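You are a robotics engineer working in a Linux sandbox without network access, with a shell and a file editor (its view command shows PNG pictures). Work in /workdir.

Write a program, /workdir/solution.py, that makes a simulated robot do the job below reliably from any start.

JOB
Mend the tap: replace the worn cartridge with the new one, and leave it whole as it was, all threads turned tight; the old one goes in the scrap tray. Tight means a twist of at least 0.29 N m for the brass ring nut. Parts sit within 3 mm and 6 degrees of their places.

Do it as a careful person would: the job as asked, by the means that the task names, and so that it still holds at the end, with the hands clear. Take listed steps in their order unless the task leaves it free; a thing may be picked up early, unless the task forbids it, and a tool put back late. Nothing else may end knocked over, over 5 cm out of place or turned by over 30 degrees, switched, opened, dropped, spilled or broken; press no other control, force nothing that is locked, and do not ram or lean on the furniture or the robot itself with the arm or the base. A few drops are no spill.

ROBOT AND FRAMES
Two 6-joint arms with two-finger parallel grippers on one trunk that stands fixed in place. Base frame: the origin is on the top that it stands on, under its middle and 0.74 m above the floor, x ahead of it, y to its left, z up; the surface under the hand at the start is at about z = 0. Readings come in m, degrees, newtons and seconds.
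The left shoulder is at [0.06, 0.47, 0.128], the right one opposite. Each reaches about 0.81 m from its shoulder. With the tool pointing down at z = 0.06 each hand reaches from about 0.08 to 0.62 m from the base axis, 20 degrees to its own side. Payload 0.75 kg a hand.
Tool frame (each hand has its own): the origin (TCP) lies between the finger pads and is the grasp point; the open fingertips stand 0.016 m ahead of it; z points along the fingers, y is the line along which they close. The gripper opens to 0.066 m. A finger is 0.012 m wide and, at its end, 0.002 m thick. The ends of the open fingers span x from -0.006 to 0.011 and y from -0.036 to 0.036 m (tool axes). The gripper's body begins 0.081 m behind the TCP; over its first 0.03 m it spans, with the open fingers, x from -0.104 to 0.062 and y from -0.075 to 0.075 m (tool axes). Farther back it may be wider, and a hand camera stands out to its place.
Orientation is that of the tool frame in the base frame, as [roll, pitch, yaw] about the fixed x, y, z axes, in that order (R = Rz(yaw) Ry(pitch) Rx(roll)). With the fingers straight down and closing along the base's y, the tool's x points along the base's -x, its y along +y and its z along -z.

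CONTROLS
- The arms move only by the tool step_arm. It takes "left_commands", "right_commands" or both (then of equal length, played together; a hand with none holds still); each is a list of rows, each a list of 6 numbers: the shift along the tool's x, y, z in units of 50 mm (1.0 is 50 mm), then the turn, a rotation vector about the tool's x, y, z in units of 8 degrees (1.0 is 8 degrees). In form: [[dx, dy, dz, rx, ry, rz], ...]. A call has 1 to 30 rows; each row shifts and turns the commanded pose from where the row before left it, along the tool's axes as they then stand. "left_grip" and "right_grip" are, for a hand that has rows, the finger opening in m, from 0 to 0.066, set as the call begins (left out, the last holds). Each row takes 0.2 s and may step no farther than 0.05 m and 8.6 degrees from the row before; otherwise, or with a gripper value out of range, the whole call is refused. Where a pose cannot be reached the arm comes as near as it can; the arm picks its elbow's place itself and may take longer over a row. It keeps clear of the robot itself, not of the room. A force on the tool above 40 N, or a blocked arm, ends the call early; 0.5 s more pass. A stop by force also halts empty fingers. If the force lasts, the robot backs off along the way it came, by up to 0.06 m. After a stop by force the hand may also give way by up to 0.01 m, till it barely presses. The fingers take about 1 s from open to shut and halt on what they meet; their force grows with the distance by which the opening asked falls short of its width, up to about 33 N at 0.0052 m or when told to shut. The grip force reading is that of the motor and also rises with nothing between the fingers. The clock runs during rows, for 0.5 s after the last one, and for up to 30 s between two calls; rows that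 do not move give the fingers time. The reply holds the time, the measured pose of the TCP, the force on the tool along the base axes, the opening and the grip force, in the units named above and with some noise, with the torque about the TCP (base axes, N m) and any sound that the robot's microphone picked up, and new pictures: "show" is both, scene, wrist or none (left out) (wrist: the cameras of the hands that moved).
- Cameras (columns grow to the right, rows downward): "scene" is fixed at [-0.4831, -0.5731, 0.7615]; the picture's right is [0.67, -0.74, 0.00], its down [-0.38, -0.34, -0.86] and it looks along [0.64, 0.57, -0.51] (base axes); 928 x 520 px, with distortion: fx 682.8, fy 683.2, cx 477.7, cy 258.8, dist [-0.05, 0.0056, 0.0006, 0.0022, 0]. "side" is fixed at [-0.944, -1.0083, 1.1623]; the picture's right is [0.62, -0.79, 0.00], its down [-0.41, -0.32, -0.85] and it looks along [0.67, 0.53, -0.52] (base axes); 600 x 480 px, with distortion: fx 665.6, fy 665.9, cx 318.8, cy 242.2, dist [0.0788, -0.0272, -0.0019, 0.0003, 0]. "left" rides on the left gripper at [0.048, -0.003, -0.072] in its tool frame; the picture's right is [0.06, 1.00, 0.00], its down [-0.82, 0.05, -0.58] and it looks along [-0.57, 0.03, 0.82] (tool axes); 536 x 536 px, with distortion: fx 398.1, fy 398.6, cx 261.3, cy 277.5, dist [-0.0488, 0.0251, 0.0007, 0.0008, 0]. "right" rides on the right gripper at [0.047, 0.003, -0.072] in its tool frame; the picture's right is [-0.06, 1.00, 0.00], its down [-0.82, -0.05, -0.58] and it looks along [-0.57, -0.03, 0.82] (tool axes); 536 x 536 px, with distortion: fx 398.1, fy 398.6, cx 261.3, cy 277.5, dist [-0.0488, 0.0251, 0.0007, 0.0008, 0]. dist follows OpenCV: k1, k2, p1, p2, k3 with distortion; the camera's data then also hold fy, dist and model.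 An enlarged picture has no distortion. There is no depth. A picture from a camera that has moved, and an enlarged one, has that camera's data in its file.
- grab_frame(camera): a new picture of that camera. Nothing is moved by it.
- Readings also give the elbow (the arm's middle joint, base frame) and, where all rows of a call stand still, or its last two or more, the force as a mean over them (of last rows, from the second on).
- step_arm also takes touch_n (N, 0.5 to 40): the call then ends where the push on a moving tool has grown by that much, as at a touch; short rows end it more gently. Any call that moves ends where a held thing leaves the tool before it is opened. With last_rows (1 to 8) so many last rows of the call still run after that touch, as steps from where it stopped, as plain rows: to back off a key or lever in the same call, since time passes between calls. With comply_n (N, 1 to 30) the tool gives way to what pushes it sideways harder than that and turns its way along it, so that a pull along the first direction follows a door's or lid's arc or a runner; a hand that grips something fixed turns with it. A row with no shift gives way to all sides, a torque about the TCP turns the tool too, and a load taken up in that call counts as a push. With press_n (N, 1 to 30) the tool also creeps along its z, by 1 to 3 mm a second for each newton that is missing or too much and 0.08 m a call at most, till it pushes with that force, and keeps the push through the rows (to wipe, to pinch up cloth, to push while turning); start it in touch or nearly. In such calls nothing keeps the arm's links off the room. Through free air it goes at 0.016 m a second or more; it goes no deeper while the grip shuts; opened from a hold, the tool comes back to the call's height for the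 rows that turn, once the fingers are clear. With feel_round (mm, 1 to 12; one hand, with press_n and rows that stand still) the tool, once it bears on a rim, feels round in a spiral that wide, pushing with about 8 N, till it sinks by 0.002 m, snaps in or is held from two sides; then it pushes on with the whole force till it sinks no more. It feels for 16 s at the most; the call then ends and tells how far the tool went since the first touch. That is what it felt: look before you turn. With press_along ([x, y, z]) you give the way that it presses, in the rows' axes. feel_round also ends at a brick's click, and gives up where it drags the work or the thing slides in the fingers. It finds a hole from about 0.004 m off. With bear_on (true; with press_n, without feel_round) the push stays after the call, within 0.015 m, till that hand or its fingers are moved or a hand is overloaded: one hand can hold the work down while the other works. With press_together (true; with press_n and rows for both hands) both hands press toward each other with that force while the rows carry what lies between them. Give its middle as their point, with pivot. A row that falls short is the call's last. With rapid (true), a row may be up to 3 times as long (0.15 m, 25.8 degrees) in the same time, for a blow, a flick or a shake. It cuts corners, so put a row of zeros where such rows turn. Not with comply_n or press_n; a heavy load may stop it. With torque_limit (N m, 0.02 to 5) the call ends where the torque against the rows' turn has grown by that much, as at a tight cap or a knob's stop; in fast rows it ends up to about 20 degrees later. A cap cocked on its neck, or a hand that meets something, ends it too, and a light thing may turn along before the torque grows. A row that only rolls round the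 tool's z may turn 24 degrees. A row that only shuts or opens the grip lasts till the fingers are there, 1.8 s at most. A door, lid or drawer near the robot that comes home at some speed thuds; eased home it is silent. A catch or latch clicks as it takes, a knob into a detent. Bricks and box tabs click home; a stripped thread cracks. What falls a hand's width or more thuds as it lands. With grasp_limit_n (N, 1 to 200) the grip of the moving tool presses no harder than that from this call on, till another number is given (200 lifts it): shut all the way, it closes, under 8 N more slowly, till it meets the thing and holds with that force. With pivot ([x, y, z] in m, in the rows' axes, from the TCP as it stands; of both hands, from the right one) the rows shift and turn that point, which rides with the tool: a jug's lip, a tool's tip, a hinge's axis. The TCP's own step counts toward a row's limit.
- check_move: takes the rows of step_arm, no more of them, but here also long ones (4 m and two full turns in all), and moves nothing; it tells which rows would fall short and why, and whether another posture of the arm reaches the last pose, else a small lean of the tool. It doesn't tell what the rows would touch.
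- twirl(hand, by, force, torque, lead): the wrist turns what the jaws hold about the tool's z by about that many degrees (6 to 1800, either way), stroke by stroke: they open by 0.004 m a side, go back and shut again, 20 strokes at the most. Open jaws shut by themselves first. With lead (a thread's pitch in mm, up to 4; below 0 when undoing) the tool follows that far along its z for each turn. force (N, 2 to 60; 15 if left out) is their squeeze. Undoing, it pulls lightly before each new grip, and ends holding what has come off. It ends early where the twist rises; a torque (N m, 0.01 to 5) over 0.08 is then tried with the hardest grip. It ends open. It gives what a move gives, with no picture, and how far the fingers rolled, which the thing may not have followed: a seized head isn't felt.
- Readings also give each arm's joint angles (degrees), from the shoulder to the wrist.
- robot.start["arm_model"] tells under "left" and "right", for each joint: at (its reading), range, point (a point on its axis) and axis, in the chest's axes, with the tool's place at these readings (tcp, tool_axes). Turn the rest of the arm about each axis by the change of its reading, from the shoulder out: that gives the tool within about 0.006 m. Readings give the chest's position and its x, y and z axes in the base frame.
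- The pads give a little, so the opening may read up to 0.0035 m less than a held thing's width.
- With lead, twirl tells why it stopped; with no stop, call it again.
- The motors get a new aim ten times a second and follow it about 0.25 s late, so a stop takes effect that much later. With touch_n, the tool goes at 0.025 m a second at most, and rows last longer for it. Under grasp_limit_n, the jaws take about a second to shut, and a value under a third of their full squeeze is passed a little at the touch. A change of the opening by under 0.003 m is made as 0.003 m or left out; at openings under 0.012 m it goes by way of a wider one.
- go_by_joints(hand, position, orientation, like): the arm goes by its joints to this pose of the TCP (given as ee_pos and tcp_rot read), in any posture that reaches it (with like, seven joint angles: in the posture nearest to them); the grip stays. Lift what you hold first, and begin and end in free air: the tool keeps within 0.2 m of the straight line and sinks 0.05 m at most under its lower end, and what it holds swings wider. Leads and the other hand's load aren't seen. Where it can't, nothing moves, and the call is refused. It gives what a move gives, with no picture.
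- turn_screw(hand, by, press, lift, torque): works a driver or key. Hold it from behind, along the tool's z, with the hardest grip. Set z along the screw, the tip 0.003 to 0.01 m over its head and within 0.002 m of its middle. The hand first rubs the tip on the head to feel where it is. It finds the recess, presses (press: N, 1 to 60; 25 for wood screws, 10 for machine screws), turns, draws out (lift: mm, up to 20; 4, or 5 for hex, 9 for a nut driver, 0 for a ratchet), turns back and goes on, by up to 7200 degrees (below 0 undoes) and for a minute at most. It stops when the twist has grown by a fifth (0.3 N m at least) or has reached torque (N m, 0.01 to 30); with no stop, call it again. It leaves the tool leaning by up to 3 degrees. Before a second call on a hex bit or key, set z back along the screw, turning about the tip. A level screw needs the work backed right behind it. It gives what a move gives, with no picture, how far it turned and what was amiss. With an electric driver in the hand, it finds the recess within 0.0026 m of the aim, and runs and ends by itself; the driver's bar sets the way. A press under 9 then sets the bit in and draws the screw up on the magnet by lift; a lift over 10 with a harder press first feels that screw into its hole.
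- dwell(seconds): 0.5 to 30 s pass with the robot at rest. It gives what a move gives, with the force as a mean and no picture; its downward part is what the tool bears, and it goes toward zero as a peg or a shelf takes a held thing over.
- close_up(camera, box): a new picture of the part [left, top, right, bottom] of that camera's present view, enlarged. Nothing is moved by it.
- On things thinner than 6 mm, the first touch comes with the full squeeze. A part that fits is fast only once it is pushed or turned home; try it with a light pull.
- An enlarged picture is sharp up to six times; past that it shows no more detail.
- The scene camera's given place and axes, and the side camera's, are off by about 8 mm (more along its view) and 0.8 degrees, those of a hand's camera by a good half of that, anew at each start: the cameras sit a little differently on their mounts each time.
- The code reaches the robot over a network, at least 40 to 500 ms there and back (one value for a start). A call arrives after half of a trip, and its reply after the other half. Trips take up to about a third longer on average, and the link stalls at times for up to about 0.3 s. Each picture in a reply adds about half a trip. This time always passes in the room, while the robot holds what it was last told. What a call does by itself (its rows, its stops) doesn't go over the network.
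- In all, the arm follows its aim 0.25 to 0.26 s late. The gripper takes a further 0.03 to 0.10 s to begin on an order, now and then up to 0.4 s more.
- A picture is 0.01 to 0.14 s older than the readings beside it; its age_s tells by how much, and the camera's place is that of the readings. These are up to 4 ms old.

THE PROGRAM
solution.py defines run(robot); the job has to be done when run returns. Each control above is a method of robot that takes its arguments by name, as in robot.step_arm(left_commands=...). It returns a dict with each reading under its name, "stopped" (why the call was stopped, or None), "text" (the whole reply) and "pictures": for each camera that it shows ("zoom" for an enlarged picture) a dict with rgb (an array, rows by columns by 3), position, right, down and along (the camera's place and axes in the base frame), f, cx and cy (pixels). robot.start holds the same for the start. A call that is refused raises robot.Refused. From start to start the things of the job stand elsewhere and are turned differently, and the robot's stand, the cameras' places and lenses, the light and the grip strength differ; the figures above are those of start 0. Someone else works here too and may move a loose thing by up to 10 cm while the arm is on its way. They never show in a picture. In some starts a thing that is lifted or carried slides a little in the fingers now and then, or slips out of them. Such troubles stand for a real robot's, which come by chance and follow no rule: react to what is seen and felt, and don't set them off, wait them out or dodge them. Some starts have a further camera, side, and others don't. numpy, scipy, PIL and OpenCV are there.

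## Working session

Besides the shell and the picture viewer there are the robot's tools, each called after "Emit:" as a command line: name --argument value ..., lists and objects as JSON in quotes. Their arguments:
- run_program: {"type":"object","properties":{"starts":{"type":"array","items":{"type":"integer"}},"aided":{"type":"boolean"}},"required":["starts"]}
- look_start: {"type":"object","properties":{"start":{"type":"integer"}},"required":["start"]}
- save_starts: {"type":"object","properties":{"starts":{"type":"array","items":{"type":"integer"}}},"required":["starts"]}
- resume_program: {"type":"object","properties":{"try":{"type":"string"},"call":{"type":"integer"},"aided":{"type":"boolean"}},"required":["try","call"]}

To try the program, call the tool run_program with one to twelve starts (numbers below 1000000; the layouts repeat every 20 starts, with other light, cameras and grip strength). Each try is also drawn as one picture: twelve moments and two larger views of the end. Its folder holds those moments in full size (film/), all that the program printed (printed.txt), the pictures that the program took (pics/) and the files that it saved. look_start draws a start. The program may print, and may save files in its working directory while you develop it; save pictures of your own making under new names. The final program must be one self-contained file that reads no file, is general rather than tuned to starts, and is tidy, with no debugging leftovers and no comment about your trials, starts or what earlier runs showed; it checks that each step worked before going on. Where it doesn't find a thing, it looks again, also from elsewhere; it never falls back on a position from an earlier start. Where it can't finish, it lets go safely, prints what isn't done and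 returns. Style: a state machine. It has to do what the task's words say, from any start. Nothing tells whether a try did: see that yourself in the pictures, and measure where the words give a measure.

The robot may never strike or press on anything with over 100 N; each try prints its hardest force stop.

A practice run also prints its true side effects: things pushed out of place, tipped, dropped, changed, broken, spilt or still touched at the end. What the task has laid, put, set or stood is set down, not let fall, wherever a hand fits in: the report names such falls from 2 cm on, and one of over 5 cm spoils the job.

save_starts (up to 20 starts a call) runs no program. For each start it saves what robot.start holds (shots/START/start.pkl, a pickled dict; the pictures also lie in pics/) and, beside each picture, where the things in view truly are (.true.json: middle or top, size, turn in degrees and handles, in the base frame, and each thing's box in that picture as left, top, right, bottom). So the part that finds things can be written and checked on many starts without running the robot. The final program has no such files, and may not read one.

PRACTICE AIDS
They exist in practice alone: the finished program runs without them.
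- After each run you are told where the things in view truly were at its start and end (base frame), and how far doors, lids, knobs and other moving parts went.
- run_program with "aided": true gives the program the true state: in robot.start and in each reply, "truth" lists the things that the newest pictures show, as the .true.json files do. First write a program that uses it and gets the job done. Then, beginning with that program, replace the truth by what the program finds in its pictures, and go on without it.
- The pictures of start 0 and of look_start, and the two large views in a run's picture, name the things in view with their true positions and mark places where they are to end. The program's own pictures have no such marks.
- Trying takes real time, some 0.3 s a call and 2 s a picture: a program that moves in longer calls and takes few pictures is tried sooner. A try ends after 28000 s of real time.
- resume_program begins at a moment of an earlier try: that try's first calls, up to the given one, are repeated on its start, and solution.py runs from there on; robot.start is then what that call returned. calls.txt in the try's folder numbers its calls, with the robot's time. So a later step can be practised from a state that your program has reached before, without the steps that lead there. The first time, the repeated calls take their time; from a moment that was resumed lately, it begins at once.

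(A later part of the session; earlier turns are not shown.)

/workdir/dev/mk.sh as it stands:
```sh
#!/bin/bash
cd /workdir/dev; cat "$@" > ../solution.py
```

```bash
cd /workdir; wc -l src/*.py; ls dev keep; cat src/mk.sh
```

```text
   157 src/a_geo.py
   323 src/b_cam.py
   308 src/c_arm.py
   319 src/d_shapes.py
    73 src/e_survey.py
   213 src/f_room.py
   215 src/g_plan.py
   203 src/h_scout.py
   592 src/j_job.py
   113 src/z_dev.py
  2516 total
dev:
a3.py
chk.py
crop.py
dr.py
drops.py
e1.py
e10.py
e11.py
e12.py
e2.py
e3.py
e4.py
e5.py
e6.py
e7.py
e8.py
e9.py
ed.py
f1.py
f2.py
f3.py
fitparts.py
g1.py
g2.py
hand.py
k0.py
m1_geo.py
m2_arm.py
m3_cam.py
m4_fit.py
m5_cal.py
m6_shapes.py
m6_tap.py
mem.py
mk.sh
mont.py
scan.py
scan2.py
sheet.py
show.py
smoke.py
st8.py
sum.sh
t1.py
t10.py
t2.py
t3.py
tbridge.py
tbtn.py
tcal.py
tchart.py
tfall.py
tg.py
thand.py
theld.py
tl.py
tloc.py
tmargin.py
tover.py
tplan.py
v0.py
verdict.py
x_drop.py
xl2.py
xlib.py

keep:
final_a.py
final_b.py
src_019
src_024
src_026
src_029
src_034
src_038
src_041
src_047
#!/bin/bash
cd /workdir/src; cat [a-y]_*.py > ../solution.py; [ "$1" = final ] || cat z_dev.py >> ../solution.py; python3 -m py_compile ../solution.py; wc -l ../solution.py
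```

```bash
cd /workdir; cat src/j_job.py
```

```text
# ---------------------------------------------------------------- the job

NUT_PITCH = 0.00133
NUT_TWIST = 0.48        # N m beyond the wrist's own friction; the job asks for 0.29
LEAST_NUT_TWIST = 0.36


class Mender(Scout):
    """The state machine: each state does one step, checks it and names the next state."""

    TRIES, VISITS = 4, 14   # how often a state may fail, and come up at all, for one part
    REMEDIES = {"press_home": "take_off", "screw_on": "unscrew", "tighten": "screw_on"}

    def __init__(self, robot):
        super().__init__(robot)
        waists = ((0.022, 0.034), (0.047, 0.0226))
        self.old = Part("worn cartridge", 0.082, 0.025, 0.056, 0.0226, waists)
        self.new = Part("new cartridge", 0.082, 0.025, 0.056, 0.0226, waists, prod=0.027, ledge=0.037)
        self.nut = Part("ring nut", 0.103, 0.004, 0.019, 0.048, [(0.011, 0.048)], ends=0.018)
        self.lever = Part("lever", 0.140, 0.002, 0.023, 0.0473, prod=0.028)
        self.button = Part("button", 0.160, 0.002, 0.0255, 0.0203, [(0.012, 0.0203)], ends=0.0, prod=0.012)
        ring = Part("white ring", 0.123, 0.0, 0.0178, 0.0408, [(0.0065, 0.0408)], ends=0.015)
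        dome = Part("dome", 0.100, 0.002, 0.032, 0.053, [(0.019, 0.053)], ends=0.02, prod=0.032)
        self.build = [self.new, self.nut, ring, dome, self.lever, self.button]
        self.stack = [self.old] + self.build[1:]    # what is on the tap, from the bottom up
        self.faulty = self.old  # the part down to which the tap has to be stripped
        self.worker = None      # the arm that works at the tap
        self.part = None        # the part in hand, or next in line
        self.failed = None      # the state that last failed
        self.crowded = False    # whether the worn cartridge has to wait until the other parts are off the table

    def run(self):
        state, visits, failures = "look_round", Counter(), Counter()
        while state != "done":
            key = (state, self.part)
            visits[key] += 1
            if visits[key] > self.VISITS or failures[key] >= self.TRIES:
                state = "give_up"
            try:
                state = getattr(self, state)()
            except Trouble as trouble:
                print(f"{state}: {trouble}")
                failures[key] += 1
                self.failed, state = state, "recover" if self.part else "look_round"

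    # ------------------------------------------------------------ where things are

    def seat(self, part):
        return self.tap @ upright(UP * part.seat, part.yaw)

    def put(self, part, pose):
        part.pose, part.grip = pose, None
        self.room.set_part(part)

    def place_tap(self):
        self.room.set_tap(self.tap)
        for part in self.stack:
            self.put(part, self.seat(part))

    def on_tap(self):
        return ["tap"] + [part.name for part in self.stack]

    def stack_top(self):
        return max([COLLAR_TOP] + [part.seat + part.shape.height for part in self.stack if part is not self.part])

    def over_tap(self, pose):
        return apart(pose, self.tap) < 0.045 and pose[2, 3] > 0.07

    def loose(self):
        return [part for part in (self.old, *self.build) if part not in self.stack]

    def against_tap(self, part):
        """Whether the loose part lies on the tap's plate or spout, or leans on them."""
        points = apply(part.pose, part.shape.hull)
        return any(solid.distances(points, 0.01).min() < 0.004 for solid in self.room.solids["tap"])

    def scrapped(self):
        """Whether the worn cartridge lies in the tray."""
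        if self.tray is None or self.old in self.stack or self.old.grip:
            return False
        corners = apply(inverse(self.tray) @ self.old.pose, self.old.shape.hull)
        return (abs(corners[:, :2]) < TRAY[:2]).all() and corners[:, 2].min() < TRAY[2] - 0.01

    def next_part(self):
        """The part whose turn it is, or None when all is done."""
        if self.faulty in self.stack:
            return self.stack[-1]
        scrap, build = [self.old] * (not self.scrapped()), [part for part in self.build if part not in self.stack]
        return next(iter(build + scrap if self.crowded else scrap + build), None)

    def planner(self, part):
        arms = sorted(self.arms, key=lambda arm: arm is not self.worker)
        others = [other for other in self.loose() if other is not part]
        return Planner(self.room, part, arms, self.tap, self.tray if part is self.old else None, others)

    # ------------------------------------------------------------ states: taking stock

    def look_round(self):
        self.sweep_table()
        return "find_tap"

    def find_tap(self):
        """Go over each red spot that may be the tap's button, until the whole tap shows below it."""
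        spots = [(tap_under(view, point, YAWS, 0)[0], point) for view in self.views()
                 for point in view.buttons() if self.in_reach(point)]
        for point in [point for _, point in sorted(spots, key=lambda spot: -spot[0])][:5] + self.tiles():
            arm = self.use(self.nearest(point))
            view = self.look_at(np.r_[point[:2], 0.1], SAFE_HEIGHT - 0.1, 0.05)
            for button in view.buttons() if view else []:
                score, tap = tap_under(view, button, span(175 * DEG, 9 * DEG), 8 * DEG)
                fit = Fit(view, tap_outline, tap, spread_of(0.01, 3 * DEG), reaches=(6, 4, 2.5, 2))
                if score > 0.5 and fit.share > 0.6 and arm.found_mount is not None:
                    self.survey = Survey(self.arms, upright(button, yaw_of(fit.pose)))
                    self.survey.add(arm, view, fit)
                    return "calibrate"
        raise Trouble("the tap is not found")

    def calibrate(self):
        """Look at the tap from several sides with each hand, until each sees it where it expects it."""
        self.worker = min(self.arms,
                          key=lambda arm: norm(arm.chain.shoulder - self.tap[:3, 3]) - 0.05 * (arm is self.arm))
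        rounds = ((0, 0.21, 0.05), (-55, 0.16, 0.04), (0, 0.15, 0.08), (55, 0.16, 0.04), (0, 0.19, 0.17),
                  (0, 0.12, 0.26), (0, 0.14, 0.03))
        closer = ((110, 0.14, 0.02), (55, 0.125, 0), (-55, 0.125, 0), (-110, 0.14, 0.02), (0, 0.12, 0))
        for arm in sorted(self.arms, key=lambda arm: arm is not self.worker):
            self.use(arm)
            seen = [self.sight_tap(*each) for each in (rounds + closer if arm is self.worker else rounds)]
            if arm is self.worker and (sum(miss < 0.05 for miss in seen) < 5 or min(seen[-3:]) > 0.0015):
                raise Trouble("the hand does not see the tap where it should")
        return "take_stock"

    def sight_tap(self, roll, distance, back):
        """Add one sight of the tap; returns how far its top was from where it was expected."""
        self.place_tap()
        view = self.look_at(self.tap[:3, 3] + UP * 0.1, distance, back, rolls=(roll,))
        if view is None or self.arm.found_mount is None:
            return np.inf
        top, doubt = apply(self.tap, UP * BUTTON_TOP), self.survey.doubt(self.arm)
        starts = [self.tap] + [tap_under(view, button, yaw_of(self.tap) + span(24 * DEG, 6 * DEG), 8 * DEG)[1]
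                               for button in view.buttons() if norm(button - top) < 0.07]
        swings = frame(top) @ nudges(roll=span(3 * DEG, 3 * DEG), pitch=span(3 * DEG, 3 * DEG)) @ frame(-top)
        fit = max((Fit(view, tap_outline, self.tap, 4 * doubt, swing @ start, reaches=(8, 5, 3, 2))
                   for start in starts for swing in swings), key=lambda fit: fit.share)
        if fit.share < 0.6:
            return np.inf
        self.survey.add(self.arm, view, fit)
        return norm((apply(fit.pose, UP * BUTTON_TOP) - top)[:2])

    def take_stock(self):
        """Chart the leaflet and the bare table, find the tray and the new cartridge, and note how the lever stands."""
        self.place_tap()
        leaflet, score = find_leaflet(self.views(fixed=False))
        if score > 0.2:
            self.room.set_leaflet(leaflet)
        self.room.chart(self.views(), self.tap)
        for point in self.glimpses(self.trays)[:1]:
            self.tray = upright(point)
        for point in self.glimpses(lambda view: view.blobs(view.coloured(BLUE), 0.028, 0.04))[:1]:
            self.put(self.new, upright(point))
        self.seek_tray()
        self.put(self.new, self.seek(self.new))
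        self.lever.yaw = self.lever_yaw()
        self.place_tap()
        return "plan"

    def top_view(self, part):
        """A picture of the part on the tap from close above, about along the spout."""
        arm, point = self.use(self.worker), apply(self.seat(part), UP * 0.02)
        rolls = [wrap(yaw_of(self.tap) + side - arm.chain.bearing(point)) / DEG for side in (np.pi, 2.4, -2.4)]
        view = self.look_at(point, 0.1, 0.0, rolls)
        if view is None:
            raise Trouble(f"the hand cannot look at the {part.name}")
        return view

    def lever_yaw(self):
        """How the lever on the tap is turned from the spout's line; a turn too small to be measured counts as none."""
        view, seat = self.top_view(self.lever), self.tap @ frame(UP * self.lever.seat)
        poses = seat @ nudges(yaw=span(60 * DEG, 0.5 * DEG))
        yaw = yaw_of(inverse(seat) @ search(view, self.lever.shape.seen_in(seat, seat), poses, nudges(), 0.001)[1])
        return yaw if abs(yaw) > 2.7 * DEG else 0.0

    def plan(self):
        """Choose the next part; one that has fallen against the tap goes first, as soon as a hand can get at it."""
        self.faulty = self.faulty if self.faulty in self.stack else None
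        fallen = (part for part in filter(self.against_tap, self.loose()) if self.planner(part).way(due=False))
        last, self.part, self.failed = self.part, next(fallen, self.next_part()), None
        if self.part is None:
            return "finish"
        if self.part is not last:
            self.part.stops.clear()
        if self.part in self.stack:
            return "unscrew" if self.part is self.nut else "take_off"
        if self.part is self.button and self.lever.shape is SHAPES["lever with button"]:
            self.lever.shape = SHAPES["lever"]
            self.stack.append(self.button)
            self.place_tap()
            return "press_home"
        return "pick_up"

    # ------------------------------------------------------------ holding parts

    def come_round(self, tool):
        """Bring the open fingers round the part."""
        arm = self.arm
        arm.settle(backed(tool, 0.02), 0.001)
        arm.move(tool, stride=0.005)
        arm.settle(tool)
        arm.relax()

    def clasp(self, tool, grip):
        """Shut the fingers on the part that the tool pose was meant for, and check by its width that they have it."""
        arm, part = self.arm, self.part
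        arm.grip(0.0)
        if abs(arm.width - grip.width) > 0.003:
            raise Trouble(f"the fingers do not have the {part.name}")
        offset = apply(inverse(tool), arm.pose[:3, 3]) * [1, 0, 1]
        self.hold(Grip(grip.pose @ frame(offset), grip.width))

    def hold(self, grip):
        part = self.part
        part.grip = part.taken = grip
        self.arm.load = part.load(grip)
        self.room.solids.pop(part.name, None)

    def held_pose(self):
        return self.arm.pose @ inverse(self.part.grip.pose)

    def lift(self):
        """Raise the held part clear of what it lay on; off the tap it is drawn briskly, lest its catch takes again."""
        arm, part = self.arm, self.part
        tool, rise = arm.pose, 0.03
        if self.over_tap(self.held_pose()):
            foot = part.shape.lowest(self.held_pose())
            if foot < part.seat + part.bite + 0.004:
                if arm.push(raised(tool, part.seat + part.bite + 0.006 - foot), 25, stride=0.009) > 0.002:
                    raise Trouble(f"the {part.name} does not come off")
                arm.ease(tool)
            rise = self.stack_top() + 0.014 - foot
        if part in self.stack:
            self.stack.remove(part)
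        arm.move(arm.chain.drawn_in(raised(tool, max(rise, 0.0))), stride=0.007)

    def gauge(self):
        """See how the part now sits in the fingers; says whether it has slid."""
        arm, part = self.arm, self.part
        if arm.width < 0.002:
            raise Trouble(f"the {part.name} has left the fingers")
        share, pose, slid = find_held(arm.look(), part.shape, arm.pose, arm.pose @ inverse(part.taken.pose))
        if share < SEEN:
            return False
        part.grip = Grip(inverse(pose) @ arm.pose, part.grip.width)
        part.taken = part.grip if slid else part.taken
        arm.load = part.load(part.grip)
        return slid

    def let_go(self, pose):
        """Open the fingers round the part, which stays at that pose, and back clear of it."""
        arm, part, grip = self.arm, self.part, self.part.grip
        arm.grip(grip.opening)
        arm.load = NO_POINTS
        self.put(part, pose)
        arm.move(backed(arm.pose, part.hover(grip)), stride=0.008)

    # ------------------------------------------------------------ states: taking the tap apart

    def stance(self, tools, opening, load=NO_POINTS):
        """The best of these tool poses at the tap."""
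        tool = self.room.best(self.use(self.worker), tools, opening, load, skip=self.on_tap(), back=0.025)
        if tool is None:
            raise Trouble(f"the hand cannot get at the {self.part.name} on the tap")
        return tool

    def take_off(self):
        part, grip = self.part, self.part.straight
        tool = self.stance(part.tools(part.pose, grip), grip.opening)
        height = max(self.stack_top() + TIP + 0.014, tool[2, 3] + part.hover(grip))
        self.room.travel(self.arm, at_height(tool, height), grip.opening)
        self.come_round(tool)
        self.clasp(tool, grip)
        self.lift()
        if part is self.button and self.lever_follows(tool):
            self.carry_lever(tool)
        self.gauge()
        return "lay_down"

    def lever_follows(self, tool):
        """Whether the lever has come along with the button, which was taken at that tool pose."""
        arm, lever = self.arm, self.lever
        arm.move(raised(tool, 0.05), stride=0.01)
        view = arm.look()
        seated, along = (find_part(view, lever.shape, raised(lever.pose, rise), 0.003)[0].share
                         for rise in (0.0, arm.pose[2, 3] - tool[2, 3]))
        return along > max(seated, SEEN)

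    def carry_lever(self, tool):
        """The button sits too fast to come out: it stays in the lever, and the two go as one part."""
        self.button.grip, self.part = None, self.lever
        self.lever.shape = SHAPES["lever with button"]
        self.stack.remove(self.lever)
        self.hold(Grip(inverse(self.lever.pose) @ tool, self.button.straight.width))

    def stroke(self):
        """The widest range of headings in which the hand can turn the nut."""
        headings = self.worker.chain.bearing(self.tap[:3, 3]) + span(110 * DEG, 10 * DEG)
        tools = [hand_down(apply(self.seat(self.nut), UP * self.nut.grasp), heading) for heading in headings]
        best, clear = [], []
        for heading, gap in zip(headings, self.room.clearances(self.worker, tools, OPEN, skip=self.on_tap())):
            clear = clear + [heading] if gap > 0.008 else []
            best = max(best, clear, key=len)
        if len(best) < 7:
            raise Trouble("there is no room to turn the ring nut")
        return best[0], best[-1]

    def nut_tool(self, heading):
        return hand_down(self.nut.pose[:3, 3] + UP * self.nut.grasp, heading)

    def take_nut(self, heading):
        """Take hold of the nut on the tap; returns the tool's pose."""
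        arm, tool = self.use(self.worker), self.nut_tool(heading)
        if norm(arm.pose[:3, 3] - tool[:3, 3]) < 0.008:
            arm.grip(OPEN)
            arm.move(tool)
            arm.settle(tool, 0.0008)
            arm.relax()
        else:
            self.room.travel(arm, at_height(tool, self.stack_top() + TIP + 0.014), OPEN)
            self.come_round(tool)
        self.clasp(tool, self.nut.straight)
        return tool

    def turn_nut(self, angle, pace, limit):
        """Turn the held nut; returns how far it went and whether the twist grew by `limit`, which ends that."""
        arm, nut = self.arm, self.nut
        before = arm.q[5]
        stopped = arm.spin(angle, pace, torque_limit=limit)
        turned = arm.chain.sense * (arm.q[5] - before)
        height = nut.pose[2, 3] + NUT_PITCH * turned / (2 * np.pi)
        nut.pose = at_height(self.tap, np.clip(height, nut.seat, nut.seat + nut.bite))
        return abs(turned), stopped

    def unscrew(self):
        """Undo the nut stroke by stroke, trying it with a light pull after each."""
        low, high = self.stroke()
        for _ in range(int(2200 * DEG / (high - low))):
            self.take_nut(low)
            if self.turn_nut(15 * DEG, 3 * DEG, 1.5)[1] or self.turn_nut(high - low - 15 * DEG, 8 * DEG, 1.5)[1]:
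                raise Trouble("the ring nut does not turn")
            tool = self.nut_tool(high)
            if self.arm.push(raised(tool, 0.008), 8) < 0.002:
                self.arm.ease(tool)
                self.lift()
                self.gauge()
                return "lay_down"
            self.arm.relax()
        raise Trouble("the ring nut does not come off")

    # ------------------------------------------------------------ states: parts on the table

    def find(self):
        self.put(self.part, self.seek(self.part))
        return "pick_up" if self.over_tap(self.part.pose) else "plan"

    def fit_to_go_on(self):
        """Whether the held part is due on the tap, and is held from straight above by the worker."""
        part = self.part
        return part is self.next_part() and part is not self.old and self.arm is self.worker \
            and part.grip.pose[2, 2] < -np.cos(9 * DEG) and abs(self.arm.width - part.straight.width) < 0.003 \
            and norm(step_of(inverse(part.straight.pose) @ part.grip.pose)[:3]) < 0.008 \
            and (part is not self.lever or part.grip.pose[1, 1] < -0.9)

    def pick_up(self):
        part = self.part
        way = self.planner(part).way(due=part is self.next_part())
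        if way is None and part is self.old and not self.crowded:
            self.crowded = True
            return "plan"
        if way is None:
            raise Trouble(f"the hands cannot get at the {part.name}")
        arm, grip, tool = way
        hover = part.hover(grip)
        part.misses.append(tool)
        self.room.travel(self.use(arm), backed(tool, hover + 0.02), grip.opening)
        for doubt in (0.02, 0.004):
            fit, pose = find_part(arm.look(), part.shape, tool @ inverse(grip.pose), doubt)
            if fit.share < SEEN:
                return "find"
            self.put(part, pose)
            tool = pose @ grip.pose
            arm.settle(backed(tool, hover), 0.0015)
        self.come_round(tool)
        self.clasp(tool, grip)
        part.misses.clear()
        self.lift()
        self.gauge()
        return "put_on" if self.fit_to_go_on() else "lay_down"

    def place_for(self):
        """The tool pose that sets the held part down: in the tray if it belongs there and the hand gets there."""
        arm, part = self.arm, self.part
        if part is self.old and self.planner(part).into_tray(arm, part.grip) is not None:
            self.seek_tray()
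            tool = self.planner(part).into_tray(arm, part.grip)
            if tool is not None:
                return raised(tool, -0.006)
        tool = self.planner(part).setting(arm, part.grip)
        if tool is None:
            raise Trouble(f"there is no place for the {part.name}")
        return tool

    def lay_down(self):
        arm, part = self.arm, self.part
        tool = self.place_for()
        pose = tool @ inverse(part.grip.pose)
        self.room.travel(arm, raised(tool, 0.045 if part is self.old else 0.025))
        if self.gauge():
            return "lay_down"
        tool = pose @ part.grip.pose
        arm.settle(raised(tool, 0.017), 0.002)
        if not 0.001 < arm.push(raised(tool, -0.02), 4, stride=0.0025) < 0.033:
            raise Trouble(f"the {part.name} does not meet the table where it should")
        arm.relax()
        part.stops.append(pose)
        enough = SURE if self.failed or lean_of(tool) > 9 * DEG else SEEN
        self.let_go(frame(np.minimum(self.held_pose()[:3, 3], [1, 1, pose[2, 3] + 0.002]), pose[:3, :3]))
        if tilt_of(pose) > DEG or find_part(arm.look(), part.shape, part.pose, 0.004)[0].share < enough:
            return "find"
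        if part is self.old and self.scrapped():
            self.seek_tray()
        return "plan"

    # ------------------------------------------------------------ states: building the tap up

    def put_on(self):
        """Lower the held part onto the tap until it rests on its seat, its thread or its catch."""
        arm, part = self.arm, self.part
        tool = self.stance(part.tools(self.seat(part), part.grip), part.grip.opening, arm.load)
        seat = tool @ inverse(part.grip.pose)
        self.room.travel(arm, at_height(seat, self.stack_top() + 0.014) @ part.grip.pose)
        for x, y in ((0, 0), (1, 0), (-1, 0), (0, 1), (0, -1)):
            self.gauge()
            if not self.fit_to_go_on():
                return "lay_down"
            tool = seat @ frame([0.0015 * x, 0.0015 * y, 0]) @ part.grip.pose
            arm.settle(raised(tool, self.stack_top() + 0.007 - part.seat), 0.0005, part.grasp)
            arm.heard = ""
            arm.push(raised(tool, -0.005), 7)
            if self.held_pose()[2, 3] < part.seat + part.bite + 0.0028:
                break
            arm.ease(tool)
            arm.move(raised(tool, self.stack_top() + 0.012 - part.seat), stride=0.005)
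        else:
            raise Trouble(f"the {part.name} does not go on")
        if part.prod:
            arm.push(raised(tool, -0.005), 18, "snap", 0.002)
        arm.ease(tool)
        self.stack.append(part)
        if part is self.nut:
            part.pose = raised(self.seat(part), part.bite)
            return "screw_on"
        self.let_go(self.seat(part))
        return "press_home" if part.prod and "snap" not in arm.heard else "inspect"

    def press_home(self):
        """Press on the part's top with the fingertips until it snaps in or sits at its height."""
        part = self.part
        prod = hand_down(UP * (part.seat + part.ledge + TIP), 0) @ frame([-0.0034, 0, 0])
        tool = self.stance(round_about(self.tap[:3, 3], prod), part.prod)
        arm, clear = self.arm, raised(tool, part.bite + part.shape.height - part.ledge + 0.012)
        self.room.travel(arm, clear, part.prod)
        arm.settle(raised(tool, part.bite + 0.008))
        arm.push(raised(tool, -0.005), 27, "snap", 0.002)
        proud = arm.pose[2, 3] - tool[2, 3]
        arm.ease(tool)
        arm.move(clear, stride=0.008)
        if "snap" not in arm.heard and proud > 0.0012:
            raise Trouble(f"the {part.name} does not go home")
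        return "inspect"

    def inspect(self):
        """See that the part is on its seat and turned as it was; in doubt, look again from above."""
        part, seat = self.part, self.seat(self.part)
        fit, pose = find_part(self.arm.look(), part.shape, seat, 0.006)
        if fit.share < LIKELY:
            fit, pose = find_part(self.top_view(part), part.shape, seat, 0.006)
        askew = part is self.lever and abs(yaw_of(inverse(seat) @ pose)) > 3 * DEG
        if fit.share < SEEN or apart(pose, seat) > 0.005 or askew and abs(self.lever_yaw() - part.yaw) > 4 * DEG:
            self.stack.remove(part)
            raise Trouble(f"the {part.name} does not show on its seat")
        return "review" if part is self.button else "plan"

    def review(self):
        """See that the lever of the whole tap still stands as it did; if not, it has to come off again."""
        lever, yaw = self.lever, self.lever_yaw()
        if abs(yaw - lever.yaw) > 4.5 * DEG:
            self.put(lever, self.tap @ upright(UP * lever.seat, yaw))
            self.faulty = lever
        return "plan"

    def screw_on(self):
        """Run the nut down its thread until the twist rises; if it does so early, the nut is cocked."""
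        low, high = self.stroke()
        for _ in range(int(1700 * DEG / (high - low)) + 2):
            tool = self.take_nut(high)
            self.arm.move(raised(tool, -0.002), force=2.0)
            angle, stopped = self.turn_nut(low - high, 4 * DEG, 0.15)
            if stopped and self.nut.pose[2, 3] < self.nut.seat + 0.4 * self.nut.bite:
                return "tighten"
            if stopped and angle < 20 * DEG:
                break
        raise Trouble("the ring nut does not run down its thread")

    def tighten(self):
        arm, nut = self.arm, self.nut
        low, high = self.stroke()
        nut.pose = self.seat(nut)
        tool = self.take_nut(min(high, (low + high) / 2 + 40 * DEG))
        arm.grip(OPEN)
        arm.spin(-6 * DEG, 2 * DEG, hold=2)
        friction, twist = abs(arm.twist), 0.0
        self.clasp(tool, nut.straight)
        for _ in range(40):
            arm.spin(-1.5 * DEG, 2 * DEG, hold=2)
            twist = max(twist, abs(arm.twist) - friction)
            if twist > NUT_TWIST:
                break
        arm.relax()
        self.let_go(self.seat(nut))
        if twist < LEAST_NUT_TWIST:
            raise Trouble("the ring nut does not get tight")
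        print(f"The ring nut is tight at {twist:.2f} N m.")
        return "plan"

    # ------------------------------------------------------------ states: after a failed step, and the end

    def still_holds(self):
        """Whether the fingers carry the part; what else they have shut on at the tap belongs to the tap."""
        arm, part = self.arm, self.part
        if part.grip is None or part in self.stack:
            return False
        arm.grip(0.0)
        return abs(arm.width - part.grip.width) < 0.003 or arm.width > 0.002 and not self.over_tap(arm.pose)

    def recover(self):
        """Get the hand clear, with the part if it still has it, and go on from where the part now is."""
        arm, part = self.arm, self.part
        holds = self.still_holds()
        if holds and self.failed == "pick_up" and abs(arm.width - part.grip.width) > 0.003:
            arm.push(at_height(arm.pose, (part.pose @ part.grip.pose)[2, 3]), 4)    # it slid through: put it back
        elif holds:
            if self.failed == "lay_down" and arm.pose[2, 3] < 0.1:
                self.room.rule_out(self.held_pose()[:3, 3])
            self.lift()
            return "lay_down"
        if part.grip:
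            self.put(part, part.pose if part in self.stack else self.held_pose())
        arm.load = NO_POINTS
        if arm.pose[2, 3] < 0.25:
            arm.grip(min(OPEN, arm.width + 0.022))
            arm.move(arm.chain.drawn_in(backed(arm.pose, 0.07)), stride=0.008)
        return self.REMEDIES.get(self.failed, "plan") if part in self.stack else "find"

    def finish(self):
        for arm in self.arms:
            self.park(arm)
        print("The tap is mended and the worn cartridge is in the scrap tray.")
        return "done"

    def give_up(self):
        """Set down what is held, take the hands away and say what is left to do."""
        with suppress(Trouble):
            state = self.recover() if self.part else None
            for _ in range(self.TRIES):
                state = self.lay_down() if state == "lay_down" else None
        if self.part and self.part.grip:
            with suppress(Trouble):
                self.arm.push(at_height(self.arm.pose, 0.0), 4, stride=0.005)
            with suppress(Trouble):
                self.let_go(self.held_pose())
        for arm in self.arms:
            with suppress(Trouble):
                self.park(arm)
        undone = ["the worn cartridge is still in the tap"] * (self.old in self.stack)
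        undone += ["the worn cartridge is not in the scrap tray"] * (not self.scrapped())
        undone += [f"the {part.name} is not on the tap" for part in self.build if part not in self.stack]
        undone += [f"the {part.name} may not be home" for part in self.stack if part is self.part]
        undone += ["the lever does not stand as it did"] * (self.faulty is self.lever)
        print("Not done: " + "; ".join(undone) + ".")
        return "done"


def run(robot):
    Mender(robot).run()
```

```bash
cd /workdir; cat src/f_room.py src/g_plan.py
```

```text
# ---------------------------------------------------------------- the room: obstacles, free places and ways

SAFE_HEIGHT = 0.32


class Solid:
    """A convex obstacle with these corner points; for a hand it reaches down to the table."""

    def __init__(self, pose, points, margin=0.0):
        self.points = apply(pose, points)
        hull = ConvexHull(np.r_[self.points, self.points * [1, 1, 0] - 0.05 * UP])
        self.planes = np.unique(hull.equations.round(5), axis=0) - [0, 0, 0, margin]
        self.low, self.high = hull.min_bound - margin, hull.max_bound + margin

    def distances(self, points, limit):
        """How far each point is from it, up to the limit."""
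        near = ((points > self.low - limit) & (points < self.high + limit)).all(-1)
        distances = np.full(near.shape, limit)
        distances[near] = (points[near] @ self.planes[:, :3].T + self.planes[:, 3]).max(-1)
        return distances


@lru_cache(maxsize=32)
def hand_points(opening):
    """Points on the fingers and the hand's body, in the tool frame."""
    fingers = [(x, side * (opening / 2 + y), TIP - 0.076 * s) for s in np.linspace(0, 1, 7) for side in (-1, 1)
               for x in (-0.003 - 0.028 * s, 0.0094 + 0.015 * s) for y in (0.008 * s, 0.002 + 0.034 * s)]
    return np.r_[fingers, HAND_BODY]


def clears_table(tools, opening):
    """Whether fingertips, body and camera stay off the table, by more the farther they are from the tips."""
    points = np.r_[hand_points(opening)[:56], grid((-0.104, 0.062), (-0.075, 0.075), (-0.081,)), [[0.065, 0, -0.058]]]
    return (tools[..., 2, :3] @ points.T + tools[..., 2, 3:] > 0.001 + 0.07 * (TIP - points[:, 2])).all(-1)


def round_about(position, pose):
    """The pose, which is given for the origin, at that position and at all headings."""
    return [upright(position, yaw) @ pose for yaw in YAWS]


def vantages(arm, point, distance, back, rolls):
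    """Tool poses from which the camera sees the point; the hand leans where the point is far."""
    bearing = arm.chain.bearing(point)
    return [hand_down(point, bearing, lean * DEG) @ upright(0, -roll * DEG) @ frame([back, 0, -distance])
            for lean in (0, 10, 20, 30, 40, 50) for roll in rolls]


class Room:
    """What stands on the table, where the table is bare, and how a hand gets about."""

    CELL = 0.01

    def __init__(self, arms):
        pole = frame(UP * 0.07, turn([0, -19 * DEG, 0]))
        self.solids = {"robot": [Solid(frame(), drum(0.058, 0, 0.045)), Solid(frame(), drum(0.046, 0, 0.095)),
                                 Solid(pole, drum(0.029, 0, 0.6))]}
        for arm in arms:
            base = at_height(frame(arm.chain.shoulder), 0)
            self.solids["robot"] += [Solid(base, drum(0.118, 0, 0.02)), Solid(base, drum(0.077, 0, 0.17)),
                                     Solid(base, brick((-0.22, -0.06, 0), (0, 0.06, 0.06)))]
        self.cells = grid(np.arange(-0.3, 0.7, self.CELL), span(0.8, self.CELL), (0.0,))
        self.free = np.zeros(len(self.cells))
        self.charted, self.wall = False, np.inf

    def set_tap(self, tap):
        pieces = (brick(-np.array(PLATE) * [1, 1, 0], PLATE), brick(*SPOUT), drum(0.029, 0, COLLAR_TOP))
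        self.solids["tap"] = [Solid(tap, piece) for piece in pieces]

    def set_leaflet(self, pose):
        depth, width, height = LEAFLET
        foot, ridge = grid((-depth, depth), (-width, width), (0,)), grid((LEAFLET_RIDGE,), (-width, width), (height,))
        self.solids["leaflet"] = [Solid(pose, np.r_[foot, ridge], 0.012)]

    def set_tray(self, pose):
        x, y, z = TRAY
        pieces = [brick((-x, -y, 0), (x, y, TRAY_FLOOR))]
        for side in (-1, 1):
            pieces += [brick((-x, side * y, 0), (x, side * (y - 0.008), z)),
                       brick((side * x, -y, 0), (side * (x - 0.008), y, z))]
        self.solids["tray"] = [Solid(pose, piece) for piece in pieces]

    def set_part(self, part):
        self.solids[part.name] = [Solid(part.pose, piece) for piece in part.shape.pieces]

    def mask(self, view):
        """Rule out the parts of a picture that known things cover."""
        for name, solids in self.solids.items():
            for solid in solids if name != "wall" else ():
                view.hide(solid.points, 0.005)

    def chart(self, views, tap):
        """Note how far round each cell the table is bare: most views show it in the tint that it has round the tap.

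        Whatever lies beyond the table's far edge is taken for a wall.
        """
        votes = np.zeros(len(self.cells))
        near = self.cells[abs(np.linalg.norm(self.cells - tap[:3, 3], axis=1) - 0.18) < 0.09]
        for view in views:
            self.mask(view)
            pixels, (alike, other) = view.pixels(self.cells)[:, None], view.against(near)
            votes += (view.shows(pixels) * view.sample(alike - 0.9 * other.astype(np.float32), pixels))[:, 0]
        rows = np.unique(self.cells[:, 0])
        free = cv2.distanceTransform((votes > 0.05).reshape(len(rows), -1).astype(np.uint8), cv2.DIST_L2, 5) * self.CELL
        self.wall = max([tap[0, 3] + 0.35, *(rows[(free > 0.035).sum(1) > 10] + 0.03)])
        self.solids["wall"] = [Solid(frame(), brick((self.wall, -2, 0), (2, 2, 2)))]
        self.free, self.charted = free.ravel(), True

    def rule_out(self, point):
        self.free = np.minimum(self.free, np.linalg.norm(self.cells - point * [1, 1, 0], axis=1) - 0.03)

    def strays(self, view, shape):
        """Points where the view shows something of the shape's size that is not one of the known things."""
        self.mask(view)
        return view.blobs(view.against(self.cells[self.free > 0.01])[1], 0.7 * shape.radius, 2 * shape.radius)

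    def distances(self, points, skip=(), limit=0.03):
        """How far each point is from the nearest obstacle, up to the limit."""
        distances = np.full(points.shape[:-1], limit)
        low, high = points.reshape(-1, 3).min(0) - limit, points.reshape(-1, 3).max(0) + limit
        for solid in (solid for name, solids in self.solids.items() if name not in skip for solid in solids):
            if (solid.high > low).all() and (solid.low < high).all():
                distances = np.minimum(distances, solid.distances(points, limit))
        return distances

    def sees(self, eye, point):
        """Whether nothing known stands between the eye and a point in the open."""
        room = self.distances(point)
        return room < 0 or self.distances(np.linspace(point, eye, 16)[1:]).min() > min(room, 0.012)

    def clearances(self, arm, tools, opening, load=NO_POINTS, skip=()):
        """The room left round hand, forearm and load at each tool pose."""
        points = np.r_[hand_points(opening), load]
        return self.distances(np.array([np.r_[apply(tool, points), arm.chain.forearm(tool)] for tool in tools]),
                              skip).min(1)

    def ranked(self, arm, tools, opening, load=NO_POINTS, skip=(), need=0.008, back=0.05):
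        """Those of the tool poses that the arm gets to from `back` behind them, the roomiest and plainest first."""
        tools = [tool for tool in tools if max(map(arm.chain.stretch, (raised(tool, back), backed(tool, back)))) < 0.97]
        if tools:
            gaps = np.minimum(self.clearances(arm, tools, opening, load, skip),
                              self.clearances(arm, [backed(tool, back) for tool in tools], opening, NO_POINTS, skip))
            costs = [0.004 * abs(arm.chain.roll(tool)) + 0.04 * lean_of(tool) for tool in tools] - gaps
            yield from (tools[i] for i in np.argsort(costs)
                        if gaps[i] > need and arm.reaches(tools[i]) and arm.reaches(backed(tools[i], back)))

    def best(self, *args, **options):
        return next(self.ranked(*args, **options), None)

    def places(self, radius, cost, skip=()):
        """Bare places for a part of that radius, a little apart and the cheapest first."""
        cells = self.cells[self.free > radius + 0.016]
        cells = cells[self.distances(cells, skip, 0.1) > radius + 0.032]
        cells = cells[np.argsort([cost(cell) for cell in cells])]
        while len(cells):
            yield cells[0]
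            cells = cells[np.linalg.norm(cells - cells[0], axis=1) > 0.019]

    def routes(self, chain, start, target):
        """Ways up, across and down: the low ones first, then the high ones, then those drawn in toward the shoulder."""
        level = max(start[2, 3], target[2, 3])
        if not self.charted and apart(start, target) > 0.15:
            level = max(level, SAFE_HEIGHT)
        heights = np.arange(level, 0.38, 0.02)
        if self.charted:
            heights = np.r_[heights, np.arange(level, min(start[2, 3], target[2, 3]), -0.03)]
        for stretch in (0.95, 0.65, 0.5):
            for height in heights:
                ends = [at_height(end, height) for end in (start, target)]
                inner = [chain.drawn_in(end, stretch) for end in ends] if stretch < 0.9 else []
                yield [start, chain.drawn_in(ends[0]), *inner, chain.drawn_in(ends[1]), target]

    @staticmethod
    def climbs(chain, end):
        """Ways from a pose up to the safe height that step aside first, the shortest first."""
        for step in sorted(grid(span(0.12, 0.04), span(0.12, 0.04), (0.0, 0.04, 0.1)), key=norm):
            aside = chain.drawn_in(frame(step) @ end)
            if norm(chain.wrist(aside)[:2]) > 0.16:
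                yield [end, aside, chain.drawn_in(at_height(aside, SAFE_HEIGHT + 0.02))]

    def route(self, arm, target, opening=None):
        """The first clear way of the hand to the target, or None."""
        def clear(route):
            course = arm.chain.course(route, 0.015)
            lowest = [apply(tool, np.r_[load, [UP * TIP]])[:, 2].min() for tool in route[:1] + course]
            return min(lowest) > min(0.015, lowest[0] - 0.002) \
                and self.clearances(arm, course, width, load).min() > need

        def detours():
            up, down = (next(filter(clear, self.climbs(arm.chain, end)), None) for end in (start, target))
            for stretch in (0.95, 0.65, 0.5) if up and down else ():
                yield up + [arm.chain.drawn_in(way[-1], stretch) for way in (up, down)] + down[::-1]

        start, load = arm.pose, arm.load
        width = arm.width if len(load) else max(arm.width, opening or 0)
        roomy = min(0.02, self.clearances(arm, [start, target], width, load).min() - 0.002)
        for need in (roomy, min(roomy, 0.006) - 0.002):
            for routes in (self.routes(arm.chain, start, target), detours()):
                for route in filter(clear, routes):
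                    return route[1:]
        return None

    def travel(self, arm, target, opening=None):
        """Take the hand to the target; if it is empty, with that opening."""
        route = self.route(arm, target, opening)
        if route is None:
            raise Trouble(f"there is no clear way for the {arm.hand} hand")
        if len(arm.load):
            arm.move(*route, stride=0.02)
        else:
            arm.move(*route, stride=0.03, grip=opening)


# ---------------------------------------------------------------- parts, and how to move them

class Grip(NamedTuple):
    """The tool's pose in a part's frame, and what the gripper then reads."""

    pose: np.ndarray
    width: float

    @property
    def opening(self):
        return min(OPEN, self.width + 0.022)


def grips_at(base, leans, width):
    """Grips that close along the y of a frame and come down its z at these leans, with the camera on either side."""
    return [Grip(base @ hand_down(0, heading, lean * DEG) @ frame(-PAD), width)
            for lean in sorted(leans, key=abs) for heading in (0, np.pi)]


def grips_round(shape, waist, width):
    """Grips across a round part at all leans; the waist moves so that the fingertips stay off the part's ends."""
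    grips = []
    for lean in sorted(range(-174, 181, 6), key=abs):
        dip = 0.007 * abs(np.cos(lean * DEG)) + 0.0072 * abs(np.sin(lean * DEG))
        height = max(waist, dip) if abs(lean) < 60 else min(waist, shape.height - dip) if abs(lean) > 120 else waist
        grips += grips_at(upright(UP * height, np.pi / 2), (lean,), width)
    return grips


def grips_along(shape, radius):
    """Grips on the two ends of a round part that lies on its side, that far from its axis."""
    return grips_at(frame([0, radius, shape.height / 2], turn([-np.pi / 2, 0, 0])), (0,), shape.height - 0.0005)


def lever_grips(width):
    """Across the hub from above, along the hub from below, and by the handle's flats or its edges."""
    grips = grips_at(frame(UP * 0.011), range(-24, 25, 12), width)
    grips += grips_at(upright(UP * 0.008, np.pi / 2), range(126, 235, 6), width)
    for side in (1, -1):
        grips += grips_at(Lever.HANDLE @ frame([0.017, 0, 0], turn([side * np.pi / 2, 0, 0])), (0,), 0.005)
    for along in (0.015, 0.0, -0.015):
        grips += grips_at(Lever.HANDLE @ frame([along, 0, -0.002]), range(-36, 37, 12), 0.019)
    return grips


class Part:
    """A loose part of the tap; heights are those of its foot, or from its foot."""

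    def __init__(self, name, seat, bite, grasp, width, waists=(), ends=None, prod=None, ledge=None):
        self.name, self.shape = name, SHAPES[name]
        self.seat = seat        # where it belongs on the tap
        self.bite = bite        # how far above its seat it begins to resist
        self.grasp = grasp      # where the TCP takes it from straight above
        self.straight = Grip(hand_down(UP * grasp, np.pi), width)
        self.grips = [self.straight] + (lever_grips(width) if isinstance(self.shape, Lever) else [])
        for waist in waists:    # height and width of each place round which it can be taken at any lean
            self.grips += grips_round(self.shape, *waist)
        if ends is not None:    # how far from its axis it can be taken by its ends
            self.grips += grips_along(self.shape, ends)
        self.prod = prod        # the opening with which the fingertips press on its top
        self.ledge = ledge or self.shape.height     # the height of the top on which they press
        self.yaw = 0.0          # how it is turned on the tap
        self.pose = None        # where it lies, or last lay
        self.stops = []         # where it has been set down on its present way
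        self.guesses = []       # the doubtful poses at which it has been tried for
        self.misses = []        # the tool poses with which it has been tried for in vain
        self.grip = None        # how it is held, as last seen
        self.taken = None       # how it is held, as it was taken or last slid

    def load(self, grip):
        return apply(inverse(grip.pose), self.shape.hull)

    def hover(self, grip):
        """How far behind that grip the fingertips are clear of it."""
        return max(TIP + 0.014 - self.load(grip)[:, 2].min(), 0.025)

    def tools(self, pose, grip):
        return self.shape.aliases(pose) @ grip.pose


def stage(pose):
    """How many regrasps a part is from standing: 0 upright, 1 on its side, 2 upside down."""
    return int(tilt_of(pose) > 45 * DEG) + int(tilt_of(pose) > 120 * DEG)


# What a place must offer: nothing, that the arm which finishes the part's way gets at it, or a whole step onward.
ANYWHERE, HANDED, ONWARD = range(3)


class Planner:
    """Chooses how a part is taken and set down, so that each move brings it nearer to the tap or the tray."""

    def __init__(self, room, part, arms, tap, tray, loose):
        self.room, self.part, self.arms, self.tap, self.tray = room, part, arms, tap, tray
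        self.loose = np.array([apply(other.pose, other.shape.middle) - tap[:3, 3] for other in loose]).reshape(-1, 3)
        self.releases, self.verdicts = part.shape.releases(), {}
        self.stages = [next((stage(pose) for pose in self.releases if clears_table(pose @ grip.pose, grip.opening)), 2)
                       for grip in part.grips]
        self.last_legs = [(arms[0], part.straight)]
        if tray is not None:
            legs = ((arm, grip) for grip in part.grips[:27] for arm in arms if self.into_tray(arm, grip) is not None)
            self.last_legs = list(islice(legs, 3))
        self.finisher = self.last_legs[0][0] if self.last_legs else arms[0]

    def take_at(self, arm, pose, grip, need, back=0.05):
        """The best tool pose with which the arm has that grip on the part at that pose, or None.

        One that has failed before counts only as a last resort, when next to no room is asked for.
        """
        ground = self.part.shape.lowest(pose)
        tools = self.part.tools(pose, grip)
        tools = tools[clears_table(raised(tools, -ground if ground < 0.015 else 0.0), grip.opening)]
        for miss in self.part.misses if need > 0.002 else ():
            tools = [tool for tool in tools if apart(tool, miss) > 0.02 or norm(step_of(inverse(miss) @ tool)) > 0.3]
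        return self.room.best(arm, tools, grip.opening, skip=(self.part.name,), need=need, back=back)

    def settings(self, arm, grip, release, point, need):
        """The tool poses with which the arm sets the part down at the point, the best first."""
        return self.room.ranked(arm, round_about(point, release @ grip.pose), grip.opening, self.part.load(grip),
                                (self.part.name,), need)

    def into_tray(self, arm, grip):
        """The tool pose that stands the part in the tray, or None."""
        release = raised(self.releases[0], TRAY_FLOOR + 0.006)
        return next(self.settings(arm, grip, release, self.tray[:3, 3], 0.005), None)

    def leads_on(self, pose, demand):
        """Whether the part, let go at that pose, is at a place that meets the demand."""
        if stage(pose) == 0:
            point = apply(pose, self.part.shape.middle) * [1, 1, 0]
            pose = upright(point, 0 if self.part.shape.spins(frame()) else yaw_of(pose)) @ self.releases[0]
        if demand == HANDED:
            legs = [(self.finisher, grip) for grip in self.part.grips]
        elif stage(pose):
            legs = [(arm, grip) for grip, reached in zip(self.part.grips, self.stages) if reached < stage(pose)
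                    for arm in self.arms]
        else:
            legs = self.last_legs
        key = (demand, *pose.round(3).ravel())
        if demand != ANYWHERE and key not in self.verdicts:
            self.verdicts[key] = any(self.take_at(arm, pose, grip, 0.018, 0.07) is not None for arm, grip in legs)
        return self.verdicts.get(key, True)

    def crowding(self, point):
        """How far the part, on its way between the tap and the point, comes over the other loose parts."""
        way, shape = (point - self.tap[:3, 3])[:2], self.part.shape
        nearest = np.clip(self.loose[:, :2] @ way / (way @ way), 0, 1)[:, None] * way
        gaps = np.linalg.norm(self.loose[:, :2] - nearest, axis=1)
        return np.maximum(0.055 + shape.radius + norm(shape.middle[:2]) - gaps, 0).sum()

    def place(self, arm, grip, release, demand, need=0.025):
        """The tool pose that sets the part on the table in that pose, at a place that meets the demand, or None.

        The earlier a part comes off the tap, the farther out it goes, so that the next need not pass over it.
        The tips of fingers that point down may reach the table a little before the part does.
        """
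        def cost(point):
            reach = max(norm((point - each.chain.shoulder)[:2]) for each in (arm, self.finisher)[:1 + bool(demand)])
            return abs(norm(point - self.tap[:3, 3]) - distance) + 0.8 * max(reach, 0.26) \
                + 3 * (max(reach - 0.48, 0.04 - point[0], 0) + self.crowding(point))

        shape, tool = self.part.shape, release @ grip.pose
        distance = 2.2 * self.part.seat - 0.12
        if clears_table(raised(tool, 0.01 if lean_of(tool) < 25 * DEG else 0.0), grip.opening):
            for point in islice(self.room.places(shape.radius + norm(shape.middle[:2]), cost, (self.part.name,)), 90):
                if any(stage(pose) == stage(release) and norm((apply(pose, shape.middle) - point)[:2]) < 0.03
                       for pose in self.part.stops):
                    continue
                for tool in islice(self.settings(arm, grip, release, point, need), 1 if shape.spins(release) else 8):
                    if self.leads_on(tool @ inverse(grip.pose), demand):
                        return tool
        return None

    def aims(self, stages):
        """The poses in which to let go of the part, each with a demand on the place, the most useful first."""
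        return [(release, demand) for reached in stages for demand in (ONWARD, HANDED, ANYWHERE)
                for release in self.releases if stage(release) == reached]

    def gains(self, arm, release, demand):
        """Whether the part is better off after the arm has set it down like this."""
        return stage(release) < stage(self.part.pose) or demand == ONWARD \
            or demand == HANDED and arm is not self.finisher

    def setting(self, arm, grip):
        """The most useful tool pose that sets the held part down, or None; the last resort is to leave it as held."""
        aims = sorted(self.aims(range(3)), key=lambda aim: not self.gains(arm, *aim))
        aims.append((self.part.shape.resting((hand_down(0, 0) @ inverse(grip.pose))[:3, :3]), ANYWHERE))
        tools = (self.place(arm, grip, *aim, need) for aim in aims for need in (0.025, 0.012))
        return next((tool for tool in tools if tool is not None), None)

    def way(self, due):
        """Arm, grip and tool pose that take the part onward, or None; if it is `due`, to its goal if may be."""
        pose = self.part.pose
        for need in (0.008, 0.001):
            for arm, grip in self.last_legs if due and tilt_of(pose) < 5 * DEG else ():
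                tool = self.take_at(arm, pose, grip, need)
                if tool is not None:
                    return arm, grip, tool
            ways = [(arm, grip, self.take_at(arm, pose, grip, need)) for grip in self.part.grips for arm in self.arms]
            ways = [way for way in ways if way[2] is not None]
            for release, demand in self.aims(range(stage(pose) + 1)):
                def strain(way):
                    arm, grip, tool = way
                    return max(lean_of(tool), lean_of(release @ grip.pose)) + 0.2 * (arm is not self.finisher) \
                        + 0.3 * max(-tool[2, 0], 0)

                tries = Counter()
                for arm, grip, tool in sorted(ways, key=strain):
                    if self.gains(arm, release, demand) and clears_table(release @ grip.pose, grip.opening):
                        tries[arm] += 1
                        if tries[arm] < 3 and self.place(arm, grip, release, demand) is not None:
                            return arm, grip, tool
        return None
```

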